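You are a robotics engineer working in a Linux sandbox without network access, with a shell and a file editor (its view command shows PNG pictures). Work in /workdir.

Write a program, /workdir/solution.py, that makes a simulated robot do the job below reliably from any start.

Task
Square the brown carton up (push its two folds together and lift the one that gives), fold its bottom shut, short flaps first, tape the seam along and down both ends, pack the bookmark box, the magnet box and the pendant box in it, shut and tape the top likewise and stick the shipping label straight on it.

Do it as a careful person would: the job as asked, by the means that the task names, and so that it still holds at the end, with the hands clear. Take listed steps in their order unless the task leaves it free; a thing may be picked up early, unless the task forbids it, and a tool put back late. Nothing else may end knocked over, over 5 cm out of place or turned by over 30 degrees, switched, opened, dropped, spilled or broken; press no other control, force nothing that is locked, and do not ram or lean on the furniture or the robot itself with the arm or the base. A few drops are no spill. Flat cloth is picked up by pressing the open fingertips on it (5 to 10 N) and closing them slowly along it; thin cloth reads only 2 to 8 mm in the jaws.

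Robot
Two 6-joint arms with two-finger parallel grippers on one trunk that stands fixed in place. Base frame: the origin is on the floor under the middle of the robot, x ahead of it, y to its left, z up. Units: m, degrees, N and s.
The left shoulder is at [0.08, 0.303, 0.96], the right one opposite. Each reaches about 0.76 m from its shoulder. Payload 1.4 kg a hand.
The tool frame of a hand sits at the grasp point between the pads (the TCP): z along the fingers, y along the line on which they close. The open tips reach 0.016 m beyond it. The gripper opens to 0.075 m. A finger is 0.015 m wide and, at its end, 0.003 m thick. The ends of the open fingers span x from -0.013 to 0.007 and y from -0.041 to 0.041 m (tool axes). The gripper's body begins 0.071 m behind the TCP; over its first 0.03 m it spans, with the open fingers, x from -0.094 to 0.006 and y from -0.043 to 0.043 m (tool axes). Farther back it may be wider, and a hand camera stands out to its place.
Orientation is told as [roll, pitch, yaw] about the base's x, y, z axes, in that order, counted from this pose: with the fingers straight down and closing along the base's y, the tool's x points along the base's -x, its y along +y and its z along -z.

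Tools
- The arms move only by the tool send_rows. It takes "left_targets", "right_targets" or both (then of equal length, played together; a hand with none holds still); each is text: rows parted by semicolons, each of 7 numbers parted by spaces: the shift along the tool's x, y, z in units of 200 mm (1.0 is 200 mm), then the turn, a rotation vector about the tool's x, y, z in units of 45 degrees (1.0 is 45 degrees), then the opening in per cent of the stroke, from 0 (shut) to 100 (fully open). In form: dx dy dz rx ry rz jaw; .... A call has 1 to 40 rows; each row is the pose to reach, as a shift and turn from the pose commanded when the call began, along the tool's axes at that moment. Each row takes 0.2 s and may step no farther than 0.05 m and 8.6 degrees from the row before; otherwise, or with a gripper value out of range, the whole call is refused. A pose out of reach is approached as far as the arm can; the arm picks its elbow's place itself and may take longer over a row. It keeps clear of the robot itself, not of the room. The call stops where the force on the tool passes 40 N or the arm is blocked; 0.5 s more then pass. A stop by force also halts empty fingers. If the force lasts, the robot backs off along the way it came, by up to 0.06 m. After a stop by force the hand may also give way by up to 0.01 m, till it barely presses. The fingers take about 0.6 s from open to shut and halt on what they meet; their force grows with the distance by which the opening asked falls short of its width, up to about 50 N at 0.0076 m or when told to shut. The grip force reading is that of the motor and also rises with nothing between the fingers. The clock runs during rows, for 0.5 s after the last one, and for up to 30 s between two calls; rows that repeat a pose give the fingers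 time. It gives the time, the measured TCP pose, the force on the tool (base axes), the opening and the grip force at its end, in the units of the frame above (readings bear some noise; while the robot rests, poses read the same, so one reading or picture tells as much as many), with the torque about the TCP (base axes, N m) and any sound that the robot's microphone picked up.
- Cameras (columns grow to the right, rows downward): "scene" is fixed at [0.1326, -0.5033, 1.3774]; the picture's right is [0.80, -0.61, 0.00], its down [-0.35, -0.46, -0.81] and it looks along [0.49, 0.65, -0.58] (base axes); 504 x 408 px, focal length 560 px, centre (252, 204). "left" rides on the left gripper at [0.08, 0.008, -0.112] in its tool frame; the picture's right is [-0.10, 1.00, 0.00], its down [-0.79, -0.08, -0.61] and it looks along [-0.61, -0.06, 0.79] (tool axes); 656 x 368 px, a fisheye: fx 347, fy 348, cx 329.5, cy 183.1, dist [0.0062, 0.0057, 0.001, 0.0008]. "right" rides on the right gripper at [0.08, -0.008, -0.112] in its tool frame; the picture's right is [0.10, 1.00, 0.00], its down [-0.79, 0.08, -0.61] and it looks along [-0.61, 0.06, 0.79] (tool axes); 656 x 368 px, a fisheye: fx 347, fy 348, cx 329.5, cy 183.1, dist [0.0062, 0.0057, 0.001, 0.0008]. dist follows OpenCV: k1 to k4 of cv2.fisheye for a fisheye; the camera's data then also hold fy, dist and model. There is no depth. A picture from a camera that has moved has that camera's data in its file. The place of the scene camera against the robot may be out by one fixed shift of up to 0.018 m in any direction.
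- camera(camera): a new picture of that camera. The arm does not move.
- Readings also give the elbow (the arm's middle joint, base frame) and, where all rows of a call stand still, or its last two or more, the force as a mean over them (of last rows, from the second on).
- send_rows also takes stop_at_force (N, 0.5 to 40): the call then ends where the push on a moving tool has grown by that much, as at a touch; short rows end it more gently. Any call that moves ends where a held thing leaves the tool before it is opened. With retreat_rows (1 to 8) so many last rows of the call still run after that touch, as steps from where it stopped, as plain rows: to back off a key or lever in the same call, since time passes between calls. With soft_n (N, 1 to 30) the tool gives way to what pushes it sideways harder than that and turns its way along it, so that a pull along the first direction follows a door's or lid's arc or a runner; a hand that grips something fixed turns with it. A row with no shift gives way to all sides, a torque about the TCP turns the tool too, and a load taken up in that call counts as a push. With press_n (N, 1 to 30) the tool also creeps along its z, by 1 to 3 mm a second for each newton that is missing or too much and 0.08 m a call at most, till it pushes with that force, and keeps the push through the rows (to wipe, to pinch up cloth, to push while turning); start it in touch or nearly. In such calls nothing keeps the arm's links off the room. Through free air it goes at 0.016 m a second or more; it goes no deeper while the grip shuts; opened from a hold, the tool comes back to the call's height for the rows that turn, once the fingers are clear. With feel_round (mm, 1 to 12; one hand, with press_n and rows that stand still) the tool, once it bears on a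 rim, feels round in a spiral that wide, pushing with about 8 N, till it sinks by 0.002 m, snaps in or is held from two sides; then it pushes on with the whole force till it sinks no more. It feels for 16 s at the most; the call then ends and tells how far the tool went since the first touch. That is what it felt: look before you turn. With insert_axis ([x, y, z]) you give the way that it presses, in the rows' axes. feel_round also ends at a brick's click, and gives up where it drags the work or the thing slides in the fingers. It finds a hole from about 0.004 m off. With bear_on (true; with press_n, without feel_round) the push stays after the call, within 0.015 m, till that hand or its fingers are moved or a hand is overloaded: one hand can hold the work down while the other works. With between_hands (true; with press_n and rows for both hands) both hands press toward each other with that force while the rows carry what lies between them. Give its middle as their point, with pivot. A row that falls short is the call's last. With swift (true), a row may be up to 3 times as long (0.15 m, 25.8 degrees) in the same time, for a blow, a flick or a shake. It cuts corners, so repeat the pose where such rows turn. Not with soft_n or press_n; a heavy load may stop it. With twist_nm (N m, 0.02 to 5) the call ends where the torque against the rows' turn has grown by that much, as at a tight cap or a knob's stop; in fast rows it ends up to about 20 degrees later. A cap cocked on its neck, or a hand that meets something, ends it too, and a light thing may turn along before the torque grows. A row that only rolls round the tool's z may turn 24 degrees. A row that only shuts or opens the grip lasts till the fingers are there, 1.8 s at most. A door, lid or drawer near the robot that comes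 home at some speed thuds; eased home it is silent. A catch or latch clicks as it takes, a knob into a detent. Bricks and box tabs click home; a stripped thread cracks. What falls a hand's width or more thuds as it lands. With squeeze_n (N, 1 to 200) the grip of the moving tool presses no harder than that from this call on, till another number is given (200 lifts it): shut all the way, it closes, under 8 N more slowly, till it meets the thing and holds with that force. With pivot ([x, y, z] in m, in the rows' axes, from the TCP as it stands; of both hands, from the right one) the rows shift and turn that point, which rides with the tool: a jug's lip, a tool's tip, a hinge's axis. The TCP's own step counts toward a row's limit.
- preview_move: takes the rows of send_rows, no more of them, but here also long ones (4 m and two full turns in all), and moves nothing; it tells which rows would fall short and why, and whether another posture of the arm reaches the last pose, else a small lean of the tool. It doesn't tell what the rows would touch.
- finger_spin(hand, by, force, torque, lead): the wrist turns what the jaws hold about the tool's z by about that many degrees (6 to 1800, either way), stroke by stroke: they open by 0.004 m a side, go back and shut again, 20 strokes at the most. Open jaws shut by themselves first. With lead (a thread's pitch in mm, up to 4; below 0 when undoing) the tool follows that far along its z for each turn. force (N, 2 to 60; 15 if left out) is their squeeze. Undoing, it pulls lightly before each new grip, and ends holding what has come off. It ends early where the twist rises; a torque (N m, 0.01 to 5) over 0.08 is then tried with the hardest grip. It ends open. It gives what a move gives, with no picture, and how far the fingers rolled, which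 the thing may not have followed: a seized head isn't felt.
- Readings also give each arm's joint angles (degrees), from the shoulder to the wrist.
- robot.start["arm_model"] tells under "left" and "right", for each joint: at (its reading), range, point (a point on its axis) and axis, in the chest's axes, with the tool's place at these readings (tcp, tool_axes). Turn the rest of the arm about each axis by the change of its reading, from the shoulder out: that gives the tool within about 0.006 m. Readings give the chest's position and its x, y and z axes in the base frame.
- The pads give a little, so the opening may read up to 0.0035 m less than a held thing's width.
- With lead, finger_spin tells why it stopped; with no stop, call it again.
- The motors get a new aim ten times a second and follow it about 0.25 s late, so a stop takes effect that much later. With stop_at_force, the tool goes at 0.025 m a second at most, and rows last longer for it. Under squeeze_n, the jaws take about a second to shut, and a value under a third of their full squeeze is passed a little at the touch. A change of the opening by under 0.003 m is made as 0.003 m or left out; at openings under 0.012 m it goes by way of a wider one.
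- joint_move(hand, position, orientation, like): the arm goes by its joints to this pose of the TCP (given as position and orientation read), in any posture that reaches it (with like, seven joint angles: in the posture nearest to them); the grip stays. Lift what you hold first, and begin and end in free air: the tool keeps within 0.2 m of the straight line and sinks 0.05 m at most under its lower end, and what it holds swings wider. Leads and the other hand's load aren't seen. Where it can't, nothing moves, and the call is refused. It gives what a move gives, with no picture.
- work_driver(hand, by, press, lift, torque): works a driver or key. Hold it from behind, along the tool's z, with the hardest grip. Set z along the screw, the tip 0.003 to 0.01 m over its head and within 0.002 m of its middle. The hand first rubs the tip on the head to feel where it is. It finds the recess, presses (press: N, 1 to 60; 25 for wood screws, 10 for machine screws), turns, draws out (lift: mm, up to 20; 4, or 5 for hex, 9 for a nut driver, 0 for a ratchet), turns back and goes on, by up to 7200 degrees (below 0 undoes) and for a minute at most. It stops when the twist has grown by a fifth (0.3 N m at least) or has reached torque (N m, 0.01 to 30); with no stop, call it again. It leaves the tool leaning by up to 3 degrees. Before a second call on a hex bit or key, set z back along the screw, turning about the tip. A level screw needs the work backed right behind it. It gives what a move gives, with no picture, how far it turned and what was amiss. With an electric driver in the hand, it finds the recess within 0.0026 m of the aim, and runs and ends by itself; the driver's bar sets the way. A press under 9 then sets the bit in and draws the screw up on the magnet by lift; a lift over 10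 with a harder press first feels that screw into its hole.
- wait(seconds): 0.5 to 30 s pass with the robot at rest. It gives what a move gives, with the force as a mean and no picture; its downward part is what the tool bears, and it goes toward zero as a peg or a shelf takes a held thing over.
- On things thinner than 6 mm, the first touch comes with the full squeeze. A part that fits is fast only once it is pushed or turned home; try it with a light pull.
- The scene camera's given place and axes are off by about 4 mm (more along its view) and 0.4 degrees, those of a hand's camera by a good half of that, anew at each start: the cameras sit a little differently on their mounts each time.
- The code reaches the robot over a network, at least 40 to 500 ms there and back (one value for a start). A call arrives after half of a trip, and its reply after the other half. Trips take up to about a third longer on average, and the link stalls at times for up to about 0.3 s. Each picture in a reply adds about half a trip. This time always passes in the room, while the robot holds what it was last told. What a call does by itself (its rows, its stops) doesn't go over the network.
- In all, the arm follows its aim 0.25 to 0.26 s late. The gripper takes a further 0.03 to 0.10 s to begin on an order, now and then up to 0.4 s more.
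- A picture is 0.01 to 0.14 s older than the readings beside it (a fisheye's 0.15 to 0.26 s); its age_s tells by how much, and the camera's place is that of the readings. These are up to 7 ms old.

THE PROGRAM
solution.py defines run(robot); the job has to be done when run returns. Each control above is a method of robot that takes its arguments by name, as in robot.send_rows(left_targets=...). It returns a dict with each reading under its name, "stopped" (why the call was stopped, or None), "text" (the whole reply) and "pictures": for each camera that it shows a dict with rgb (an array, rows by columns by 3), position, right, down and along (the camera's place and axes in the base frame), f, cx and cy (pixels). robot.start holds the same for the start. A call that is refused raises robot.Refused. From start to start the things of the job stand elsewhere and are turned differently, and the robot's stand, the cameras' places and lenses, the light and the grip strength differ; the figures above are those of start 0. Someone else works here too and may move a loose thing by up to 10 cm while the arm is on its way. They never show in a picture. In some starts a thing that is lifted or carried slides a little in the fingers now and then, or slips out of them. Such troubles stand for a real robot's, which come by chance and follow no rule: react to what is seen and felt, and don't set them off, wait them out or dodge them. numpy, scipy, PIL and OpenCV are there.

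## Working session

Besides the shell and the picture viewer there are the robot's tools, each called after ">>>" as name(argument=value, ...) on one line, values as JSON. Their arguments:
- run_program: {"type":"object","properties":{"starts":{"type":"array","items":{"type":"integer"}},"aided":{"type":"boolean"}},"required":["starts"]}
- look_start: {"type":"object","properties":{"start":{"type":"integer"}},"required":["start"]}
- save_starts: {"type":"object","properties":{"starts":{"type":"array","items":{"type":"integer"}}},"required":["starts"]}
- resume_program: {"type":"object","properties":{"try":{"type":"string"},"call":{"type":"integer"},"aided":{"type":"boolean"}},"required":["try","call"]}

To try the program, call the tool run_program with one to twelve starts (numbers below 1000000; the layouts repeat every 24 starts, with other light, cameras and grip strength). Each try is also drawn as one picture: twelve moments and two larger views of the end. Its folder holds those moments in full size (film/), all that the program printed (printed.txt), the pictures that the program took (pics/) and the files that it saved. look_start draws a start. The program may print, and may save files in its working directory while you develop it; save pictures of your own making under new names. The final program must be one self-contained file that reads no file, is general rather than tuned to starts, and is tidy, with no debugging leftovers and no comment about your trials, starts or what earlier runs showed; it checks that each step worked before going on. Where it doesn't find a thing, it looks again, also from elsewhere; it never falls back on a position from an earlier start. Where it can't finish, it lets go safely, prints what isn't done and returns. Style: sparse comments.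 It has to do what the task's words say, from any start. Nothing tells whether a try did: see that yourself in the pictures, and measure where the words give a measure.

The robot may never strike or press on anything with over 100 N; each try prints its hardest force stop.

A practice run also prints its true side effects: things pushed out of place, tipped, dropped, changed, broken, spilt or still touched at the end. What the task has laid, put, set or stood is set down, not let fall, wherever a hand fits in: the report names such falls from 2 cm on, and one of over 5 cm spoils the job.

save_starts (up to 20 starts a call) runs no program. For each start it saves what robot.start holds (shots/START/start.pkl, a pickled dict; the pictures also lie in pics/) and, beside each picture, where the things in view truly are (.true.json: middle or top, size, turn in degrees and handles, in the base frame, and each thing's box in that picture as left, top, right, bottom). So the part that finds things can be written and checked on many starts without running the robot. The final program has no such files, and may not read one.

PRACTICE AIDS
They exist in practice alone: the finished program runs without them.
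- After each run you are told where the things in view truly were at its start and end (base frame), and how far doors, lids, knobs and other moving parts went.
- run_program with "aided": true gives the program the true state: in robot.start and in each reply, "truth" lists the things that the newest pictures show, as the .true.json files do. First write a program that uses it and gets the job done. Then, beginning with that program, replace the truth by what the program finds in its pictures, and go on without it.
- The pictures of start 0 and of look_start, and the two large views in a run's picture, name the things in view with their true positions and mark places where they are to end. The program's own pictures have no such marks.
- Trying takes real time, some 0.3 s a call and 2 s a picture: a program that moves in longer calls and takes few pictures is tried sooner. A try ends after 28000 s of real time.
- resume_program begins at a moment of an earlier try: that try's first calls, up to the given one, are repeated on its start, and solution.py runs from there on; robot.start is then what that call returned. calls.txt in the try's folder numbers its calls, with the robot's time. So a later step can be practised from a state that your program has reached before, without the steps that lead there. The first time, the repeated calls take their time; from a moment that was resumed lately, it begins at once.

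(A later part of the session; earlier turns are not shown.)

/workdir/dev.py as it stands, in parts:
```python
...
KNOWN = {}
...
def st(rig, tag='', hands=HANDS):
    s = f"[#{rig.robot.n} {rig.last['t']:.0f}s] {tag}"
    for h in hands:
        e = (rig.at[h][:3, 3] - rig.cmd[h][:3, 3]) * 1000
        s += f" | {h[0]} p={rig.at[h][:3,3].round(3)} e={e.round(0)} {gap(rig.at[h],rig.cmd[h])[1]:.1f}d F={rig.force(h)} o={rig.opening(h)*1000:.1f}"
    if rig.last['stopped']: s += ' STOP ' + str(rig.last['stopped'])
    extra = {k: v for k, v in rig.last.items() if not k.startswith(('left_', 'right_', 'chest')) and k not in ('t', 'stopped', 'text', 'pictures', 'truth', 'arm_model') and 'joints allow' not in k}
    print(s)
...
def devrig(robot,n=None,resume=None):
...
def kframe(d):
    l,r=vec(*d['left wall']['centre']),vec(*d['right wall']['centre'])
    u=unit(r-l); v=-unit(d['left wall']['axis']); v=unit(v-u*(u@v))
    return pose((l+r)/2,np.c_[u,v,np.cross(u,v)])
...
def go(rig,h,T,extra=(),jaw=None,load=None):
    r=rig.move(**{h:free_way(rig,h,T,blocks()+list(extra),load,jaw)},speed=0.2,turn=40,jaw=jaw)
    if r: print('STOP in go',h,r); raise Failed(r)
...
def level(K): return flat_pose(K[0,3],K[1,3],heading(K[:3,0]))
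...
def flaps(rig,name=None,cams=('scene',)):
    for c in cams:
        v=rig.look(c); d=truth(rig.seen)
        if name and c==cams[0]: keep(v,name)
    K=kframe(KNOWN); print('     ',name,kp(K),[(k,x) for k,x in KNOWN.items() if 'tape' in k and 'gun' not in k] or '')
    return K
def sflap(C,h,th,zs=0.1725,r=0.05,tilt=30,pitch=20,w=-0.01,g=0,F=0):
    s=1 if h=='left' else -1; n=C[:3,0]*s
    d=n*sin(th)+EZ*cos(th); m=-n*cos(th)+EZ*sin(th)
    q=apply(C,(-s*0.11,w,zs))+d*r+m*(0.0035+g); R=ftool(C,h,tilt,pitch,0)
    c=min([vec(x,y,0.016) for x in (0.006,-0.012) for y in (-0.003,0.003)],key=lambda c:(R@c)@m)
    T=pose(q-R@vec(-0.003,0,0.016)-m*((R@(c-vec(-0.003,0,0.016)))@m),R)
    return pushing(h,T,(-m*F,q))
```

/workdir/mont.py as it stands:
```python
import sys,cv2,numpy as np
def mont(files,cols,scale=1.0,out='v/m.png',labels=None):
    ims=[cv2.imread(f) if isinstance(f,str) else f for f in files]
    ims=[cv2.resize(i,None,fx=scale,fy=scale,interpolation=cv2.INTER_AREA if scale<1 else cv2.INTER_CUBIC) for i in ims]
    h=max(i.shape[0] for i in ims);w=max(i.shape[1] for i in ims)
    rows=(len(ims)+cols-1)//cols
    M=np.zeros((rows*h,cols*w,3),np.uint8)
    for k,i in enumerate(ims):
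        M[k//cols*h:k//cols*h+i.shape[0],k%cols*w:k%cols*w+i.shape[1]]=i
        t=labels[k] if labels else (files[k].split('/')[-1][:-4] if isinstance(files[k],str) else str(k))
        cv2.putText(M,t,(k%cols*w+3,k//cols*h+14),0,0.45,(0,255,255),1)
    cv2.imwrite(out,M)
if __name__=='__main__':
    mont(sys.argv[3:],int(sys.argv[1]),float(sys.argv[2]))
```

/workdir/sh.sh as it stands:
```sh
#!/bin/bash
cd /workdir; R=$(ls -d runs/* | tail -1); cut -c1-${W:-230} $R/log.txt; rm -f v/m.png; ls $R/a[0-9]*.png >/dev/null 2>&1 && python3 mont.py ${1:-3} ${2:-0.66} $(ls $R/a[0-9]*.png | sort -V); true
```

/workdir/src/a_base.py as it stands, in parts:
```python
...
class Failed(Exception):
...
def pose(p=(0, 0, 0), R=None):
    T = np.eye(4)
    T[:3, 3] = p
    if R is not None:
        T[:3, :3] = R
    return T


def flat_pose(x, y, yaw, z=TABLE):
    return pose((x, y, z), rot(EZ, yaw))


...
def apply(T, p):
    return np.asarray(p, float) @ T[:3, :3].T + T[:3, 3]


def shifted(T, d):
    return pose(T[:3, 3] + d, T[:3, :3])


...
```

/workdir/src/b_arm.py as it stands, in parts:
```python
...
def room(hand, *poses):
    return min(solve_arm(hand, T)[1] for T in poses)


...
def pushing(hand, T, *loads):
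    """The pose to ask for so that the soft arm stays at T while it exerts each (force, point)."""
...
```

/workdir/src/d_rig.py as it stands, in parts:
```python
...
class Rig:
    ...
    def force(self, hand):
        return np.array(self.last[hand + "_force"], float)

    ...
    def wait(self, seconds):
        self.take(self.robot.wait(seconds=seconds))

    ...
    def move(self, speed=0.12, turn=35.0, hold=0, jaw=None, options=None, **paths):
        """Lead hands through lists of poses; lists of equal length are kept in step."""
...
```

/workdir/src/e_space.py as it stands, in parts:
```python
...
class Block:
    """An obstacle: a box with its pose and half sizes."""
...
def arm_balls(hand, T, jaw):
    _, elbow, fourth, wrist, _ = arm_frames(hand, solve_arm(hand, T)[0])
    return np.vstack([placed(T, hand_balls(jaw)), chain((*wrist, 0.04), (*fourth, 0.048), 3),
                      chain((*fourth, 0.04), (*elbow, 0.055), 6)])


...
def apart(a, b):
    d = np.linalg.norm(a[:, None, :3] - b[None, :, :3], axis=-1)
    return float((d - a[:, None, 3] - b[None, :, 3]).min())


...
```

View /workdir/v/m.png

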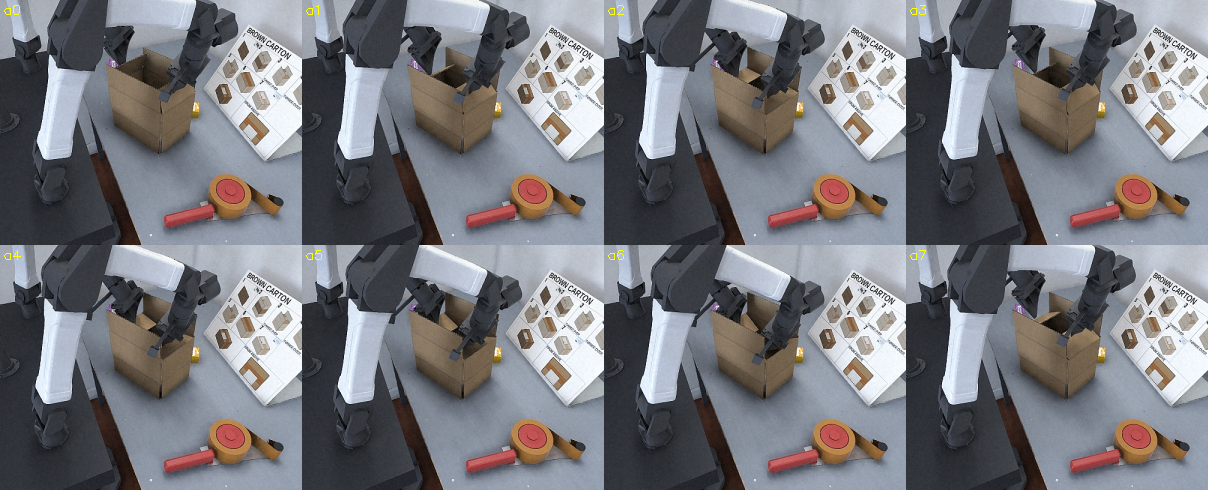

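```bash
cd /workdir
cat >> dev.py <<'E'
def lflap(C,h,th,zl=0.1769,r=0.05,tilt=30,lean=0,a=0,g=0,F=0,flip=1):
    s=1 if h=='right' else -1; n=C[:3,1]*s; u=C[:3,0]
    d=n*sin(th)+EZ*cos(th); m=-n*cos(th)+EZ*sin(th)
    q=apply(C,(a,-s*0.075,zl))+d*r+m*(0.0035+g); R=rot(n,lean)@aim(-EZ*cos(tilt)+n*sin(tilt),u*flip)
    c=min([vec(x,y,0.016) for x in (0.006,-0.012) for y in (-0.003,0.003)],key=lambda c:(R@c)@m)
    T=pose(q-R@vec(-0.003,0,0.016)-m*((R@(c-vec(-0.003,0,0.016)))@m),R)
    return pushing(h,T,(-m*F,q))
E
python3 - <<'E'
from dev import *
C=flat_pose(0.404,-0.083,-64.5)
for h in HANDS:
  for flip in (1,-1):
    print(h,flip,[[round(room(h,*[lflap(C,h,t,tilt=tl,lean=le,flip=flip,g=g) for t,g in ((0,0.02),(45,0),(90,0))])) for le in (-30,-15,0,15,30)] for tl in (15,30,45)])
for fl in (1,-1):
  for fr in (1,-1):
    print(fl,fr,apart(arm_balls('left',lflap(C,'left',90,flip=fl,lean=15),0),arm_balls('right',lflap(C,'right',90,flip=fr),0)))
E
```

```text
left 1 [[-97, -74, -49, -33, -32], [-104, -84, -62, -40, -21], [-107, -91, -74, -58, -42]]
left -1 [[-121, -103, -81, -56, -29], [-127, -112, -93, -72, -49], [-131, -119, -104, -88, -71]]
right 1 [[19, 24, 28, 30, 31], [37, 42, 43, 44, 44], [32, 35, 34, 32, 29]]
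right -1 [[12, 20, 27, 30, 31], [20, 24, 26, 26, 25], [31, 29, 26, 21, 15]]
1 1 0.05610814106923309
1 -1 0.05646006908873358
-1 1 0.058103901641414296
-1 -1 0.05598314873057149
```

```bash
cd /workdir; python3 - <<'E'
from dev import *
C=flat_pose(0.404,-0.083,-64.5)
h='left'
for flip in (1,-1):
    print(h,flip,[[round(room(h,*[lflap(C,h,t,tilt=tl,lean=le,flip=flip,g=g,a=-0.03) for t,g in ((0,0.02),(45,0),(90,0))])) for le in (30,45,60)] for tl in (5,15,25)])
print(lflap(C,h,0,tilt=15,lean=45)[:3,:3],lflap(C,'right',0,tilt=30,lean=0)[:3,:3])
E
```

```text
left 1 [[-36, -38, -43], [-30, -31, -37], [-23, -23, -28]]
left -1 [[10, 46, 51], [-19, 32, 40], [-32, 9, 30]]
[[ 0.3044 -0.9506  0.0604]
 [-0.6382 -0.2507 -0.7279]
 [ 0.7071  0.183  -0.683 ]] [[ 0.4305 -0.7817  0.4513]
 [-0.9026 -0.3728  0.2153]
 [-0.     -0.5    -0.866 ]]
```

```bash
cd /workdir; cat > solution.py <<'E'
import sys; sys.path.insert(0,'/workdir')
from dev import *
def run(robot):
    rig=devrig(robot,1,('036_start1',77))
    K=kframe(KNOWN); C=level(K)
    O={'left':dict(tilt=15,lean=45,flip=-1,a=-0.02),'right':dict(tilt=30,lean=0,flip=1,a=-0.02)}
    rig.move(**{h:[shifted(rig.cmd[h],EZ*0.03+C[:3,0]*(0.05 if h=='right' else -0.05))] for h in HANDS},speed=0.08)
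    B=[Block(shifted(C,EZ*0.126),(0.114,0.079,0.127))]
    for h in HANDS: go(rig,h,lflap(C,h,0,g=0.025,**O[h]),B)
    rig.move(**{h:[lflap(C,h,0,g=0.003,**O[h])] for h in HANDS},speed=0.05,hold=1); flaps(rig,'a0')
    i=1
    for seq in ((10,),(20,),(35,),(50,65),(80,90),(97,),None):
        if seq is None:
            rig.wait(10)
            rig.move(**{h:[lflap(C,h,t,**O[h]) for t in range(last,20,-15)] for h in HANDS},speed=0.05,hold=1); flaps(rig); rig.wait(5); flaps(rig,f'a{i}')
        else:
            last=seq[-1]
            rig.move(**{h:[lflap(C,h,t,F=4,**O[h]) for t in seq] for h in HANDS},speed=0.05,hold=1); st(rig,str(last)); flaps(rig,f'a{i}')
        i+=1
E
```

```text
(no output)
```

>>> resume_program(try="036_start1", call=77, aided=true)

```text
start 1: the program ran to its end; ended at 155 s after 22 calls; force stops 0; side effects: order front bottom is still touched; order back bottom is still touched; picture: runs/037_start1/film.png
truly, at the start (base frame, m): brown carton middle [0.359, -0.075, 0.742], turned -83.0 degrees; bookmark box middle [0.398, 0.344, 0.751], turned 74.0 degrees; brown carton inside top [0.315, -0.081, 0.818], turned -83.0 degrees; magnet box middle [0.403, 0.149, 0.755], turned -177.0 degrees; pendant box middle [0.579, -0.071, 0.757], turned 59.0 degrees; shipping label middle [0.54, 0.128, 0.815], turned -110.0 degrees; brown carton left bottom flap middle [0.27, -0.051, 0.748], turned to 0.0 degrees (shut 90.0, open 0.0); brown carton left wall middle [0.354, -0.04, 0.748], turned to 2.0 degrees (shut 90.0, open 0.0); brown carton front bottom flap middle [0.271, -0.087, 0.742], turned to 0.0 degrees (shut 90.0, open 0.0); brown carton back wall middle [0.378, -0.224, 0.751], turned to 178.0 degrees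 (shut 90.0, open 0.0); brown carton back bottom flap middle [0.29, -0.235, 0.751], turned to 0.0 degrees (shut 90.0, open 0.0); brown carton left top flap middle [0.439, -0.03, 0.748], turned to 0.0 degrees (shut 90.0, open 0.0); brown carton front top flap middle [0.447, -0.064, 0.742], turned to 0.0 degrees (shut 90.0, open 0.0); brown carton right bottom flap middle [0.298, -0.27, 0.744], turned to -0.0 degrees (shut 90.0, open 0.0); brown carton right wall middle [0.383, -0.259, 0.744], turned to 2.0 degrees (shut 90.0, open 0.0); brown carton back top flap middle [0.466, -0.212, 0.751], turned to 0.0 degrees (shut 90.0, open 0.0)
truly, at the end (base frame, m): brown carton middle [0.325, -0.124, 0.899], turned -58.0 degrees; bookmark box middle [0.398, 0.344, 0.751], turned 74.0 degrees; brown carton inside top [0.397, -0.083, 0.931], turned -58.0 degrees; magnet box middle [0.403, 0.149, 0.755], turned -177.0 degrees; pendant box middle [0.579, -0.071, 0.757], turned 59.0 degrees; shipping label middle [0.54, 0.128, 0.815], turned -110.0 degrees; brown carton back bottom flap middle [0.465, -0.044, 0.963], turned to 6.4 degrees (shut 90.0, open 0.0); brown carton front bottom flap middle [0.342, -0.124, 0.986], turned to 1.7 degrees (shut 90.0, open 0.0); brown carton back wall middle [0.453, -0.042, 0.875], turned to 90.2 degrees (shut 90.0, open 0.0); brown carton left bottom flap middle [0.359, -0.018, 0.956], turned to 65.2 degrees (shut 90.0, open 0.0); brown carton right bottom flap middle [0.441, -0.148, 0.941], turned to 66.3 degrees (shut 90.0, open 0.0); brown carton left wall middle [0.33, 0.011, 0.898], turned to 89.8 degrees (shut 90.0, open 0.0); brown carton front top flap middle [0.31, -0.124, 0.811], turned to 0.6 degrees (shut 90.0, open 0.0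); brown carton right wall middle [0.449, -0.177, 0.876], turned to 89.8 degrees (shut 90.0, open 0.0); brown carton back top flap middle [0.436, -0.042, 0.788], turned to 0.7 degrees (shut 90.0, open 0.0); brown carton left top flap middle [0.315, 0.01, 0.814], turned to 1.3 degrees (shut 90.0, open 0.0)
truly, parts that move: brown carton left bottom flap turns from 90 (shut) to 0 (open) degrees: 0 at the start, 0 to 122.7 on the way, 65.2 at the end; brown carton left wall turns from 90 (shut) to 0 (open) degrees: 2 at the start, 2 to 89.9 on the way, 89.8 at the end; brown carton front bottom flap turns from 90 (shut) to 0 (open) degrees: 0 at the start, -2.8 to 6.1 on the way, 1.7 at the end; brown carton back wall turns from 90 (shut) to 0 (open) degrees: 178 at the start, 90.1 to 178 on the way, 90.2 at the end; brown carton back bottom flap turns from 90 (shut) to 0 (open) degrees: 0 at the start, -2.4 to 6.6 on the way, 6.4 at the end; brown carton left top flap turns from 90 (shut) to 0 (open) degrees: 0 at the start, 0 to 1.3 on the way, 1.3 at the end; brown carton front top flap turns from 90 (shut) to 0 (open) degrees: 0 at the start, -3.7 to 1.2 on the way, 0.6 at the end; brown carton right bottom flap turns from 90 (shut) to 0 (open) degrees: -0 at the start, -0 to 123.8 on the way, 66.3 at the end
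```

```bash
cd /workdir; W=200 ./sh.sh 4 0.6; tail -1 $(ls -d runs/* | tail -1)/calls.txt
```

```text
      a0 c=[ 0.404 -0.083  0.866] u=[ 0.43 -0.9   0.  ] v=[-0.  0. -1.] lb=64 lW=87 rb=65 
[#83 129s] 10 | l p=[ 0.461 -0.019  0.975] e=[15.  3. -0.] 4.0d F=[6.1 1.5 1. ] o=0.0 | r p=[ 0.325 -0.103  0.982] e=[-8. -9. -5.] 3.3d F=[-5.5 -4.3  0.6] o=0.0
      a1 c=[ 0.403 -0.084  0.866] u=[ 0.4  -0.92  0.  ] v=[-0.  0. -1.] kb=6 fb=6 lb=64 lW=90 rb=65 
[#85 130s] 20 | l p=[ 0.462 -0.019  0.973] e=[23.  5.  1.] 6.4d F=[6.7 4.6 2.6] o=0.0 | r p=[ 0.328 -0.102  0.978] e=[-12. -11.  -6.] 4.0d F=[-7.1 -3.2  1.4] o=0.0
      a2 c=[ 0.405 -0.084  0.866] u=[ 0.4  -0.92  0.  ] v=[-0.  0. -1.] kb=6 kt=3 fb=6 lb=64 lW=90 rb=65 
[#87 132s] 35 | l p=[ 0.461 -0.021  0.973] e=[32.  7.  6.] 8.5d F=[8.9 7.5 7.3] o=0.0 | r p=[ 0.329 -0.106  0.966] e=[-20. -18. -10.] 6.4d F=[-10.3  -4.9   4. ] o=0.0
      a3 c=[ 0.406 -0.084  0.866] u=[ 0.41 -0.91  0.  ] v=[-0.  0. -1.] kb=6 kt=3 fb=6 lb=64 lW=90 rb=65 
[#89 133s] 65 | l p=[ 0.463 -0.029  0.971] e=[47.  4. 23.] 13.2d F=[ 9.8 14.  17.9] o=0.0 | r p=[ 0.328 -0.113  0.937] e=[-32. -29. -15.] 10.7d F=[-11.9  -4.4   5.8] o=0.0
      a4 c=[ 0.406 -0.09   0.866] u=[ 0.41 -0.91  0.  ] v=[-0.  0. -1.] kb=6 fb=4 lb=64 lW=90 rb=65 
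[#91 135s] 90 | l p=[ 0.473 -0.032  0.96 ] e=[59.  2. 32.] 16.2d F=[10.5 17.1 24. ] o=0.0 | r p=[ 0.33  -0.11   0.921] e=[-30. -25.  -7.] 9.3d F=[-16.5  -8.4  21.9] o=0.0
      a5 c=[ 0.409 -0.089  0.866] u=[ 0.41 -0.91  0.  ] v=[-0.  0. -1.] kb=6 kt=3 fb=3 lb=64 lW=90 rb=65 
[#93 136s] 97 | l p=[ 0.476 -0.031  0.957] e=[62.  3. 35.] 16.7d F=[11.9 18.  25.7] o=0.0 | r p=[ 0.331 -0.109  0.919] e=[-27. -23.  -3.] 8.5d F=[-16.7 -10.3  28.4] o=0.0
      a6 c=[ 0.412 -0.088  0.866] u=[ 0.41 -0.91  0.  ] v=[-0.  0. -1.] kb=6 kt=5 fb=2 ft=-4 lb=65 lW=90 rb=65 
      None c=[ 0.39  -0.083  0.887] u=[ 0.53 -0.84 -0.1 ] v=[-0.18  0.   -0.98] kb=6 lb=65 lW=90 rb=66 
      a7 c=[ 0.39  -0.083  0.887] u=[ 0.53 -0.84 -0.1 ] v=[-0.18  0.   -0.98] kb=6 lb=65 lW=90 rb=66 
99 155.2 s camera
```

View /workdir/v/m.png

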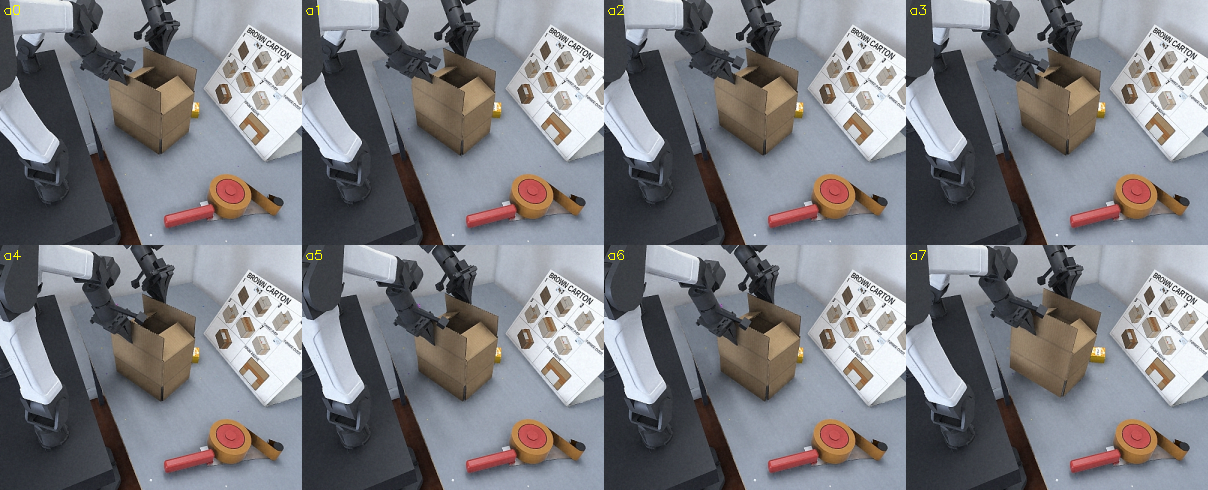

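```bash
cd /workdir
cat > solution.py <<'E'
import sys; sys.path.insert(0,'/workdir')
from dev import *
def run(robot):
    rig=devrig(robot,1,('036_start1',73))
    C=flat_pose(0.404,-0.083,-64.5)
    for seq,hold in (((135,),30),((145,160),2),((160,175),10)):
        last=seq[-1]
        rig.move(**{h:[sflap(C,h,t,tilt=25 if hold==30 else 8,r=0.058,F=1 if hold==30 else 4) for t in seq] for h in HANDS},speed=0.04,hold=1); st(rig,str(last)); flaps(rig,f'a{last}')
        rig.wait(hold); flaps(rig)
        rig.move(**{h:[sflap(C,h,t,tilt=15,r=0.055) for t in range(last,50,-15)] for h in HANDS},speed=0.05,hold=1); flaps(rig); rig.wait(10); flaps(rig)
        rig.move(**{h:[sflap(C,h,t,tilt=15,r=0.058,F=2) for t in (75,90,105,120,135)] for h in HANDS},speed=0.05)
E
```

```text
(no output)
```

>>> resume_program(try="036_start1", call=73, aided=true)

```text
start 1: the program ran to its end; ended at 209 s after 27 calls; force stops 0; side effects: order left bottom is still touched; order right bottom is still touched; order front bottom is still touched; picture: runs/038_start1/film.png
truly, at the start (base frame, m): brown carton middle [0.359, -0.075, 0.742], turned -83.0 degrees; bookmark box middle [0.398, 0.344, 0.751], turned 74.0 degrees; brown carton inside top [0.315, -0.081, 0.818], turned -83.0 degrees; magnet box middle [0.403, 0.149, 0.755], turned -177.0 degrees; pendant box middle [0.579, -0.071, 0.757], turned 59.0 degrees; shipping label middle [0.54, 0.128, 0.815], turned -110.0 degrees; brown carton left bottom flap middle [0.27, -0.051, 0.748], turned to 0.0 degrees (shut 90.0, open 0.0); brown carton left wall middle [0.354, -0.04, 0.748], turned to 2.0 degrees (shut 90.0, open 0.0); brown carton front bottom flap middle [0.271, -0.087, 0.742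], turned to 0.0 degrees (shut 90.0, open 0.0); brown carton back wall middle [0.378, -0.224, 0.751], turned to 178.0 degrees (shut 90.0, open 0.0); brown carton back bottom flap middle [0.29, -0.235, 0.751], turned to 0.0 degrees (shut 90.0, open 0.0); brown carton left top flap middle [0.439, -0.03, 0.748], turned to 0.0 degrees (shut 90.0, open 0.0); brown carton front top flap middle [0.447, -0.064, 0.742], turned to 0.0 degrees (shut 90.0, open 0.0); brown carton right bottom flap middle [0.298, -0.27, 0.744], turned to -0.0 degrees (shut 90.0, open 0.0); brown carton right wall middle [0.383, -0.259, 0.744], turned to 2.0 degrees (shut 90.0, open 0.0); brown carton back top flap middle [0.466, -0.212, 0.751], turned to 0.0 degrees (shut 90.0, open 0.0)
truly, at the end (base frame, m): brown carton middle [0.332, -0.111, 0.866], turned -69.0 degrees; bookmark box middle [0.398, 0.344, 0.751], turned 74.0 degrees; brown carton inside top [0.404, -0.083, 0.911], turned -69.0 degrees; magnet box middle [0.403, 0.149, 0.755], turned -177.0 degrees; pendant box middle [0.579, -0.071, 0.757], turned 59.0 degrees; shipping label middle [0.54, 0.128, 0.815], turned -110.0 degrees; brown carton right bottom flap middle [0.435, -0.161, 0.89], turned to 127.8 degrees (shut 90.0, open 0.0); brown carton left bottom flap middle [0.374, -0.008, 0.888], turned to 131.4 degrees (shut 90.0, open 0.0); brown carton left wall middle [0.365, 0.019, 0.866], turned to 88.0 degrees (shut 90.0, open 0.0); brown carton right wall middle [0.445, -0.19, 0.866], turned to 88.0 degrees (shut 90.0, open 0.0); brown carton front bottom flap middle [0.332, -0.11, 0.955], turned to 0.8 degrees (shut 90.0, open 0.0); brown carton back wall middle [0.477, -0.06, 0.866], turned to 92.0 degrees (shut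 90.0, open 0.0); brown carton left top flap middle [0.365, 0.018, 0.782], turned to 1.3 degrees (shut 90.0, open 0.0); brown carton right top flap middle [0.445, -0.19, 0.782], turned to -0.0 degrees (shut 90.0, open 0.0); brown carton back bottom flap middle [0.478, -0.06, 0.955], turned to -1.2 degrees (shut 90.0, open 0.0); brown carton front top flap middle [0.331, -0.111, 0.778], turned to -1.0 degrees (shut 90.0, open 0.0)
truly, parts that move: brown carton left bottom flap turns from 90 (shut) to 0 (open) degrees: 0 at the start, 0 to 139.2 on the way, 131.4 at the end; brown carton left wall turns from 90 (shut) to 0 (open) degrees: 2 at the start, 2 to 88 on the way, 88 at the end; brown carton front bottom flap turns from 90 (shut) to 0 (open) degrees: 0 at the start, -2.8 to 1.4 on the way, 0.8 at the end; brown carton back wall turns from 90 (shut) to 0 (open) degrees: 178 at the start, 92 to 178 on the way, 92 at the end; brown carton back bottom flap turns from 90 (shut) to 0 (open) degrees: 0 at the start, -2.4 to 0 on the way, -1.2 at the end; brown carton left top flap turns from 90 (shut) to 0 (open) degrees: 0 at the start, 0 to 1.3 on the way, 1.3 at the end; brown carton front top flap turns from 90 (shut) to 0 (open) degrees: 0 at the start, -2.7 to 0.2 on the way, -1 at the end; brown carton right bottom flap turns from 90 (shut) to 0 (open) degrees: -0 at the start, -0 to 148.8 on the way, 127.8 at the end
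```

```bash
cd /workdir; W=200 ./sh.sh 4 0.6
```

```text
[#74 109s] 135 | l p=[ 0.359 -0.028  0.893] e=[ 4. -4.  6.] 2.1d F=[-0.1  0.4  2. ] o=0.0 | r p=[ 0.419 -0.152  0.893] e=[-0.  4.  4.] 1.3d F=[-0.3  0.   3. ] o=0.0
      a135 c=[ 0.404 -0.083  0.866] u=[ 0.43 -0.9   0.  ] v=[-0.  0. -1.] lb=126 lW=87 rb=126 
      None c=[ 0.404 -0.083  0.866] u=[ 0.43 -0.9   0.  ] v=[-0.  0. -1.] lb=126 lW=87 rb=126 
      None c=[ 0.401 -0.086  0.866] u=[ 0.39 -0.92  0.  ] v=[-0.  0. -1.] lb=77 lW=87 rb=77 
      None c=[ 0.401 -0.086  0.866] u=[ 0.39 -0.92  0.  ] v=[-0.  0. -1.] lb=77 lW=87 rb=77 
[#83 158s] 160 | l p=[ 0.35  -0.022  0.882] e=[ 10. -25.  13.] 7.5d F=[ 1.1 -4.2 17.5] o=0.0 | r p=[ 0.423 -0.169  0.884] e=[-7.  9. 11.] 2.8d F=[-2.1  7.6 22.2] o=0.0
      a160 c=[ 0.401 -0.088  0.866] u=[ 0.39 -0.92  0.  ] v=[-0.  0. -1.] lb=139 lW=86 rb=144 
      None c=[ 0.401 -0.088  0.866] u=[ 0.39 -0.92  0.  ] v=[-0.  0. -1.] lb=139 lW=86 rb=144 
      None c=[ 0.401 -0.085  0.866] u=[ 0.37 -0.93  0.  ] v=[-0.  0. -1.] lb=87 lW=87 rb=85 
      None c=[ 0.401 -0.085  0.866] u=[ 0.37 -0.93  0.  ] v=[-0.  0. -1.] lb=87 lW=87 rb=85 
[#92 180s] 175 | l p=[ 0.35  -0.018  0.88 ] e=[ 16. -35.  15.] 10.1d F=[ 3.9 -7.6 16.3] o=0.0 | r p=[ 0.428 -0.17   0.878] e=[-10.  22.   9.] 6.7d F=[-5.6  9.7 14.5] o=0.0
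      a175 c=[ 0.404 -0.085  0.866] u=[ 0.37 -0.93  0.  ] v=[-0.  0. -1.] ft=-3 lb=138 lW=86 rb=149 
      None c=[ 0.404 -0.086  0.866] u=[ 0.37 -0.93  0.  ] v=[-0.  0. -1.] ft=-3 lb=138 lW=86 rb=149 
      None c=[ 0.405 -0.086  0.866] u=[ 0.36 -0.93  0.  ] v=[-0.  0. -1.] lb=82 lW=88 rb=89 
      None c=[ 0.405 -0.086  0.866] u=[ 0.36 -0.93  0.  ] v=[-0.  0. -1.] lb=82 lW=88 rb=89 
```

```bash
cd /workdir
grep -n "" runs/038_start1/calls.txt | sed -n 74,101p | cut -d: -f2 | tr '\n' ';'
cat >> dev.py <<'E'
def longflaps(rig,C,zl=0.1769,seqs=((10,),(20,),(35,),(50,65),(80,90),(95,))):
    O={'left':dict(tilt=15,lean=45,flip=-1,a=-0.02,zl=zl),'right':dict(tilt=30,lean=0,flip=1,a=-0.02,zl=zl)}
    rig.move(**{h:[shifted(rig.cmd[h],EZ*0.03+C[:3,0]*(0.05 if h=='right' else -0.05))] for h in HANDS},speed=0.08)
    B=[Block(shifted(C,EZ*(zl+0.075)/2),(0.114,0.079,(zl+0.077)/2))]
    for h in HANDS: go(rig,h,lflap(C,h,0,g=0.025,**O[h]),B)
    rig.move(**{h:[lflap(C,h,0,g=0.003,**O[h])] for h in HANDS},speed=0.05,hold=1); flaps(rig,'a0')
    for i,seq in enumerate(seqs):
        rig.move(**{h:[lflap(C,h,t,F=4,**O[h]) for t in seq] for h in HANDS},speed=0.05,hold=1); st(rig,str(seq[-1])); flaps(rig,f'a{i+1}')
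        if seq[-1]>=35 and KNOWN['front bottom flap']['now']<seq[-1]-22: raise Failed('jam')
    return O
E
cat > solution.py <<'E'
import sys; sys.path.insert(0,'/workdir')
from dev import *
def run(robot):
    rig=devrig(robot,1,('038_start1',99))
    longflaps(rig,level(kframe(KNOWN)))
E
```

```text
74 109.1 s send_rows;75 109.2 s camera;76 140.0 s wait;77 140.1 s camera;78 142.8 s send_rows;79 143.0 s camera;80 153.6 s wait;81 153.8 s camera;82 156.4 s send_rows;83 158.2 s send_rows;84 158.3 s camera;85 161.0 s wait;86 161.1 s camera;87 164.7 s send_rows;88 164.8 s camera;89 175.5 s wait;90 175.7 s camera;91 178.3 s send_rows;92 180.5 s send_rows;93 180.6 s camera;94 191.3 s wait;95 191.4 s camera;96 195.2 s send_rows;97 195.3 s camera;98 206.0 s wait;99 206.1 s camera;100 208.6 s send_rows;
```

>>> resume_program(try="038_start1", call=99, aided=true)

```text
start 1: the program crashed; ended at 223 s after 13 calls; force stops 0; side effects: order back bottom is still touched; order front bottom is still touched; picture: runs/039_start1/film.png
truly, at the start (base frame, m): brown carton middle [0.359, -0.075, 0.742], turned -83.0 degrees; bookmark box middle [0.398, 0.344, 0.751], turned 74.0 degrees; brown carton inside top [0.315, -0.081, 0.818], turned -83.0 degrees; magnet box middle [0.403, 0.149, 0.755], turned -177.0 degrees; pendant box middle [0.579, -0.071, 0.757], turned 59.0 degrees; shipping label middle [0.54, 0.128, 0.815], turned -110.0 degrees; brown carton left bottom flap middle [0.27, -0.051, 0.748], turned to 0.0 degrees (shut 90.0, open 0.0); brown carton left wall middle [0.354, -0.04, 0.748], turned to 2.0 degrees (shut 90.0, open 0.0); brown carton front bottom flap middle [0.271, -0.087, 0.742], turned to 0.0 degrees (shut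 90.0, open 0.0); brown carton back wall middle [0.378, -0.224, 0.751], turned to 178.0 degrees (shut 90.0, open 0.0); brown carton back bottom flap middle [0.29, -0.235, 0.751], turned to 0.0 degrees (shut 90.0, open 0.0); brown carton left top flap middle [0.439, -0.03, 0.748], turned to 0.0 degrees (shut 90.0, open 0.0); brown carton front top flap middle [0.447, -0.064, 0.742], turned to 0.0 degrees (shut 90.0, open 0.0); brown carton right bottom flap middle [0.298, -0.27, 0.744], turned to -0.0 degrees (shut 90.0, open 0.0); brown carton right wall middle [0.383, -0.259, 0.744], turned to 2.0 degrees (shut 90.0, open 0.0); brown carton back top flap middle [0.466, -0.212, 0.751], turned to 0.0 degrees (shut 90.0, open 0.0)
truly, at the end (base frame, m): brown carton middle [0.34, -0.111, 0.866], turned -69.0 degrees; bookmark box middle [0.398, 0.344, 0.751], turned 74.0 degrees; magnet box middle [0.403, 0.149, 0.755], turned -177.0 degrees; pendant box middle [0.579, -0.071, 0.757], turned 59.0 degrees; shipping label middle [0.54, 0.128, 0.815], turned -110.0 degrees; brown carton front bottom flap middle [0.348, -0.108, 0.954], turned to 13.6 degrees (shut 90.0, open 0.0); brown carton back bottom flap middle [0.473, -0.06, 0.953], turned to 17.1 degrees (shut 90.0, open 0.0); brown carton left bottom flap middle [0.385, -0.015, 0.918], turned to 81.6 degrees (shut 90.0, open 0.0); brown carton back wall middle [0.483, -0.056, 0.866], turned to 90.2 degrees (shut 90.0, open 0.0); brown carton right bottom flap middle [0.438, -0.152, 0.914], turned to 88.8 degrees (shut 90.0, open 0.0); brown carton left wall middle [0.371, 0.021, 0.866], turned to 89.8 degrees (shut 90.0, open 0.0); brown carton front top flap middle [0.336, -0.113, 0.778], turned to -5.8 degrees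 (shut 90.0, open 0.0); brown carton right wall middle [0.452, -0.188, 0.866], turned to 89.8 degrees (shut 90.0, open 0.0); brown carton left top flap middle [0.371, 0.02, 0.781], turned to 1.3 degrees (shut 90.0, open 0.0); brown carton right top flap middle [0.451, -0.188, 0.781], turned to -0.0 degrees (shut 90.0, open 0.0); label feeder middle [0.564, 0.119, 0.777], turned -110.0 degrees
truly, parts that move: brown carton left bottom flap turns from 90 (shut) to 0 (open) degrees: 0 at the start, 0 to 139.2 on the way, 81.6 at the end; brown carton left wall turns from 90 (shut) to 0 (open) degrees: 2 at the start, 2 to 89.8 on the way, 89.8 at the end; brown carton front bottom flap turns from 90 (shut) to 0 (open) degrees: 0 at the start, -1.7 to 16.5 on the way, 13.6 at the end; brown carton back wall turns from 90 (shut) to 0 (open) degrees: 178 at the start, 90.2 to 178 on the way, 90.2 at the end; brown carton back bottom flap turns from 90 (shut) to 0 (open) degrees: 0 at the start, -1.5 to 17.1 on the way, 17.1 at the end; brown carton left top flap turns from 90 (shut) to 0 (open) degrees: 0 at the start, 0 to 1.3 on the way, 1.3 at the end; brown carton front top flap turns from 90 (shut) to 0 (open) degrees: 0 at the start, -5.8 to 0.2 on the way, -5.8 at the end; brown carton right bottom flap turns from 90 (shut) to 0 (open) degrees: -0 at the start, -0 to 148.8 on the way, 88.8 at the end
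Traceback (most recent call last):
  File "solution.py", line 5, in run
    longflaps(rig,level(kframe(KNOWN)))
    ~~~~~~~~~^^^^^^^^^^^^^^^^^^^^^^^^^^
  File "/workdir/dev.py", line 291, in longflaps
    if seq[-1]>=35 and KNOWN['front bottom flap']['now']<seq[-1]-22: raise Failed('jam')
                                                                     ^^^^^^^^^^^^^^^^^^^
dev.Failed: jam
```

```bash
cd /workdir; W=200 ./sh.sh 4 0.6
```

```text
      a0 c=[ 0.405 -0.086  0.866] u=[ 0.36 -0.93  0.  ] v=[-0.  0. -1.] lb=82 lW=88 rb=89 
[#105 218s] 10 | l p=[ 0.464 -0.025  0.973] e=[13.  4. -2.] 3.9d F=[ 2.5  2.3 -2.7] o=0.0 | r p=[ 0.324 -0.099  0.982] e=[-9. -8. -5.] 2.8d F=[-3.9 -0.8  0.5] o=0.0
      a1 c=[ 0.401 -0.086  0.867] u=[ 0.36 -0.93  0.  ] v=[-0.  0. -1.] kb=6 fb=8 lb=82 lW=88 rb=89 
[#107 220s] 20 | l p=[ 0.462 -0.026  0.973] e=[18.  4. -1.] 4.8d F=[5.9 2.7 2.4] o=0.0 | r p=[ 0.329 -0.099  0.979] e=[-11. -10.  -5.] 3.4d F=[-6.3 -2.9  2.1] o=0.0
      a2 c=[ 0.402 -0.086  0.866] u=[ 0.37 -0.93  0.  ] v=[-0.  0. -1.] kb=8 fb=12 lb=82 lW=89 rb=89 
[#109 221s] 35 | l p=[ 0.46  -0.028  0.969] e=[26.  4.  2.] 7.2d F=[ 3.8  3.9 -0.2] o=0.0 | r p=[ 0.333 -0.099  0.969] e=[-17. -14.  -8.] 5.1d F=[-9.2 -3.4  2.9] o=0.0
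      a3 c=[ 0.404 -0.086  0.866] u=[ 0.37 -0.93  0.  ] v=[-0.  0. -1.] kb=12 fb=16 lb=82 lW=89 rb=89 
[#111 223s] 65 | l p=[ 0.465 -0.033  0.959] e=[44.  4. 10.] 12.1d F=[10.6  5.6  7.7] o=0.0 | r p=[ 0.335 -0.104  0.942] e=[-25. -21. -10.] 7.6d F=[-13.2  -2.9   9.7] o=0.0
      a4 c=[ 0.412 -0.084  0.866] u=[ 0.36 -0.93  0.  ] v=[-0.  0. -1.] kb=17 fb=14 ft=-6 lb=82 lW=90 rb=89 
```

```bash
cd /workdir
cat >> dev.py <<'E'
def lang(rig,C,h,kw,zl):
    s=1 if h=='right' else -1; n=C[:3,1]*s
    T0=lflap(C,h,45,**kw); q=apply(C,(kw['a'],-s*0.075,zl))
    best=min(np.arange(-10,110,1.0),key=lambda t:abs((rig.at[h][:3,3]-lflap(C,h,t,**kw)[:3,3])@(n*cos(t)-EZ*sin(t))))
    return best,(rig.at[h][:3,3]-lflap(C,h,best,**kw)[:3,3])@(n*sin(best)+EZ*cos(best))
def longflaps(rig,C,zl=0.1769,r=0.06):
    O={'left':dict(tilt=15,lean=45,flip=-1,a=-0.02,zl=zl,r=r),'right':dict(tilt=30,lean=0,flip=1,a=-0.02,zl=zl,r=r)}
    rig.move(**{h:[shifted(rig.cmd[h],EZ*0.03+C[:3,0]*(0.05 if h=='right' else -0.05))] for h in HANDS},speed=0.08)
    B=[Block(shifted(C,EZ*(zl+0.075)/2),(0.114,0.079,(zl+0.077)/2))]
    for h in HANDS: go(rig,h,lflap(C,h,0,g=0.025,**O[h]),B)
    rig.move(**{h:[lflap(C,h,0,g=0.003,**O[h])] for h in HANDS},speed=0.05,hold=1); flaps(rig,'a0')
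    F=3.0; th=0
    for i in range(22):
        goal=min(th+9,92)
        rig.move(**{h:lflap(C,h,goal,F=F,**O[h]) for h in HANDS},speed=0.05,hold=1)
        A=[lang(rig,C,h,O[h],zl) for h in HANDS]; th=np.mean([a[0] for a in A])
        print(f'[#{rig.robot.n}] goal {goal:.0f} F {F:.1f}',[(float(a[0]),round(a[1]*1000)) for a in A],rig.force('left'),rig.force('right'),end=''); flaps(rig,f'a{i+1}' if i%3==0 else None)
        if th>88: break
        F=np.clip(F+0.35*(goal-th-2),2,13)
    return O
E
cat > solution.py <<'E'
import sys; sys.path.insert(0,'/workdir')
from dev import *
def run(robot):
    rig=devrig(robot,1,('038_start1',90))
    longflaps(rig,level(kframe(KNOWN)))
E
sed -i "s/def kp(K): return f\"c={K\[:3,3\].round(3)} u={K\[:3,0\].round(2)} v={K\[:3,1\].round(2)} \"/def kp(K): return f\"c={K[:3,3].round(3)} yaw={heading(K[:3,0]):.0f} uz={K[2,0]:.2f} vz={K[2,1]:.2f} \"/" dev.py; grep -n "def kp" dev.py | cut -c1-150
```

```text
256:def kp(K): return f"c={K[:3,3].round(3)} yaw={heading(K[:3,0]):.0f} uz={K[2,0]:.2f} vz={K[2,1]:.2f} "+angles({k:x for k,x in KNOWN.items() if k=='
```

>>> resume_program(try="038_start1", call=90, aided=true)

```text
start 1: the program ran to its end; ended at 211 s after 31 calls; force stops 0; side effects: order back bottom is still touched; order front bottom is still touched; picture: runs/040_start1/film.png
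truly, at the start (base frame, m): brown carton middle [0.359, -0.075, 0.742], turned -83.0 degrees; bookmark box middle [0.398, 0.344, 0.751], turned 74.0 degrees; brown carton inside top [0.315, -0.081, 0.818], turned -83.0 degrees; magnet box middle [0.403, 0.149, 0.755], turned -177.0 degrees; pendant box middle [0.579, -0.071, 0.757], turned 59.0 degrees; shipping label middle [0.54, 0.128, 0.815], turned -110.0 degrees; brown carton left bottom flap middle [0.27, -0.051, 0.748], turned to 0.0 degrees (shut 90.0, open 0.0); brown carton left wall middle [0.354, -0.04, 0.748], turned to 2.0 degrees (shut 90.0, open 0.0); brown carton front bottom flap middle [0.271, -0.087, 0.742], turned to 0.0 degrees (shut 90.0, open 0.0); brown carton back wall middle [0.378, -0.224, 0.751], turned to 178.0 degrees (shut 90.0, open 0.0); brown carton back bottom flap middle [0.29, -0.235, 0.751], turned to 0.0 degrees (shut 90.0, open 0.0); brown carton left top flap middle [0.439, -0.03, 0.748], turned to 0.0 degrees (shut 90.0, open 0.0); brown carton front top flap middle [0.447, -0.064, 0.742], turned to 0.0 degrees (shut 90.0, open 0.0); brown carton right bottom flap middle [0.298, -0.27, 0.744], turned to -0.0 degrees (shut 90.0, open 0.0); brown carton right wall middle [0.383, -0.259, 0.744], turned to 2.0 degrees (shut 90.0, open 0.0); brown carton back top flap middle [0.466, -0.212, 0.751], turned to 0.0 degrees (shut 90.0, open 0.0)
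truly, at the end (base frame, m): brown carton middle [0.327, -0.114, 0.866], turned -69.0 degrees; bookmark box middle [0.398, 0.344, 0.751], turned 74.0 degrees; brown carton inside top [0.398, -0.086, 0.911], turned -69.0 degrees; magnet box middle [0.403, 0.149, 0.755], turned -177.0 degrees; pendant box middle [0.579, -0.071, 0.757], turned 59.0 degrees; shipping label middle [0.54, 0.128, 0.815], turned -110.0 degrees; brown carton front bottom flap middle [0.362, -0.1, 0.917], turned to 89.9 degrees (shut 90.0, open 0.0); brown carton back bottom flap middle [0.435, -0.073, 0.918], turned to 88.2 degrees (shut 90.0, open 0.0); brown carton left bottom flap middle [0.371, -0.018, 0.913], turned to 89.7 degrees (shut 90.0, open 0.0); brown carton back wall middle [0.47, -0.059, 0.866], turned to 90.6 degrees (shut 90.0, open 0.0); brown carton right bottom flap middle [0.425, -0.155, 0.913], turned to 89.7 degrees (shut 90.0, open 0.0); brown carton left wall middle [0.358, 0.018, 0.866], turned to 89.4 degrees (shut 90.0, open 0.0); brown carton right wall middle [0.439, -0.191, 0.866], turned to 89.4 degrees (shut 90.0, open 0.0); brown carton front top flap middle [0.326, -0.114, 0.778], turned to -0.7 degrees (shut 90.0, open 0.0); brown carton back top flap middle [0.469, -0.06, 0.778], turned to 1.8 degrees (shut 90.0, open 0.0); brown carton left top flap middle [0.358, 0.017, 0.782], turned to 1.3 degrees (shut 90.0, open 0.0)
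truly, parts that move: brown carton left bottom flap turns from 90 (shut) to 0 (open) degrees: 0 at the start, 0 to 139.2 on the way, 89.7 at the end; brown carton left wall turns from 90 (shut) to 0 (open) degrees: 2 at the start, 2 to 89.4 on the way, 89.4 at the end; brown carton front bottom flap turns from 90 (shut) to 0 (open) degrees: 0 at the start, -1.7 to 89.9 on the way, 89.9 at the end; brown carton back wall turns from 90 (shut) to 0 (open) degrees: 178 at the start, 90.6 to 178 on the way, 90.6 at the end; brown carton back bottom flap turns from 90 (shut) to 0 (open) degrees: 0 at the start, -1.5 to 88.3 on the way, 88.2 at the end; brown carton left top flap turns from 90 (shut) to 0 (open) degrees: 0 at the start, 0 to 1.3 on the way, 1.3 at the end; brown carton front top flap turns from 90 (shut) to 0 (open) degrees: 0 at the start, -0.7 to 1.5 on the way, -0.7 at the end; brown carton right bottom flap turns from 90 (shut) to 0 (open) degrees: -0 at the start, -0 to 143.5 on the way, 89.7 at the end
```

```bash
cd /workdir; W=220 ./sh.sh 4 0.6
```

```text
      a0 c=[ 0.4   -0.085  0.867] yaw=-68 uz=0.00 vz=-1.00 lb=87 lW=87 rb=85 
[#96] goal 9 F 3.0 [(11.0, -3), (9.0, 1)] [5.5 0.6 0.8] [-4.6 -2.7 -0.3]      a1 c=[ 0.397 -0.086  0.866] yaw=-68 uz=0.00 vz=-1.00 kb=6 fb=8 lb=86 lW=88 rb=85 
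[#98] goal 19 F 2.0 [(13.0, -4), (14.0, -2)] [5.3 2.7 1.5] [-4.9 -2.1 -0.5]      None c=[ 0.399 -0.086  0.866] yaw=-68 uz=0.00 vz=-1.00 kb=8 fb=12 lb=86 lW=88 rb=85 
[#100] goal 22 F 3.2 [(16.0, -4), (19.0, -3)] [6.6 1.8 2.7] [-4.2 -1.3  4.7]      None c=[ 0.399 -0.086  0.866] yaw=-68 uz=0.00 vz=-1.00 kb=10 fb=16 lb=86 lW=88 rb=85 
[#102] goal 26 F 4.3 [(20.0, -4), (23.0, -3)] [7.8 3.  4.5] [-6.5 -2.5  2.2]      a4 c=[ 0.399 -0.086  0.866] yaw=-68 uz=0.00 vz=-1.00 kb=13 fb=20 lb=86 lW=88 rb=85 
[#104] goal 30 F 5.3 [(23.0, -4), (27.0, -3)] [7.9 3.1 4.6] [-6.7 -1.4  3. ]      None c=[ 0.398 -0.086  0.866] yaw=-68 uz=0.00 vz=-1.00 kb=16 fb=25 lb=86 lW=88 rb=85 
[#106] goal 34 F 6.5 [(30.0, -5), (31.0, -4)] [10.4  2.3  4.8] [-6.3 -3.9  0.8]      None c=[ 0.397 -0.087  0.866] yaw=-68 uz=0.00 vz=-1.00 kb=21 fb=30 lb=86 lW=89 rb=85 
[#108] goal 40 F 7.1 [(38.0, -5), (37.0, -5)] [4.3 3.5 1.2] [-7.1 -3.3  2.9]      a7 c=[ 0.396 -0.087  0.866] yaw=-68 uz=0.00 vz=-1.00 kb=28 fb=37 lb=87 lW=89 rb=86 
[#110] goal 46 F 7.1 [(46.0, -5), (45.0, -6)] [7.4 0.9 5.4] [-4.1 -2.8  3.9]      None c=[ 0.396 -0.087  0.866] yaw=-68 uz=0.00 vz=-1.00 kb=39 fb=45 lb=87 lW=89 rb=86 
[#112] goal 54 F 6.7 [(56.0, -5), (54.0, -7)] [7.  0.  4.9] [-4.5 -2.5  3.6]      None c=[ 0.396 -0.088  0.866] yaw=-69 uz=0.00 vz=-1.00 kb=50 fb=54 lb=88 lW=89 rb=87 
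[#114] goal 64 F 5.8 [(66.0, -6), (64.0, -8)] [5.7 0.8 4.9] [-3.6 -1.4  5.3]      a10 c=[ 0.396 -0.088  0.866] yaw=-69 uz=0.00 vz=-1.00 kb=61 fb=63 lb=88 lW=89 rb=88 
[#116] goal 74 F 4.8 [(75.0, -7), (75.0, -8)] [3.6 0.9 5.5] [-2.7 -1.6  5.1]      None c=[ 0.396 -0.087  0.866] yaw=-68 uz=0.00 vz=-1.00 kb=72 fb=73 lb=89 lW=89 rb=89 
[#118] goal 84 F 3.8 [(84.0, -8), (87.0, -8)] [2.8 2.4 5. ] [-4.4 -2.1  3.6]      None c=[ 0.396 -0.087  0.866] yaw=-68 uz=0.00 vz=-1.00 kb=81 fb=84 lb=89 lW=89 rb=89 
[#120] goal 92 F 2.5 [(91.0, -3), (93.0, -6)] [ 0.2 -0.5  3.9] [-1.8 -1.5  4.7]      a13 c=[ 0.398 -0.087  0.866] yaw=-69 uz=0.00 vz=-1.00 kb=88 fb=90 lb=90 lW=89 rb=90 
```

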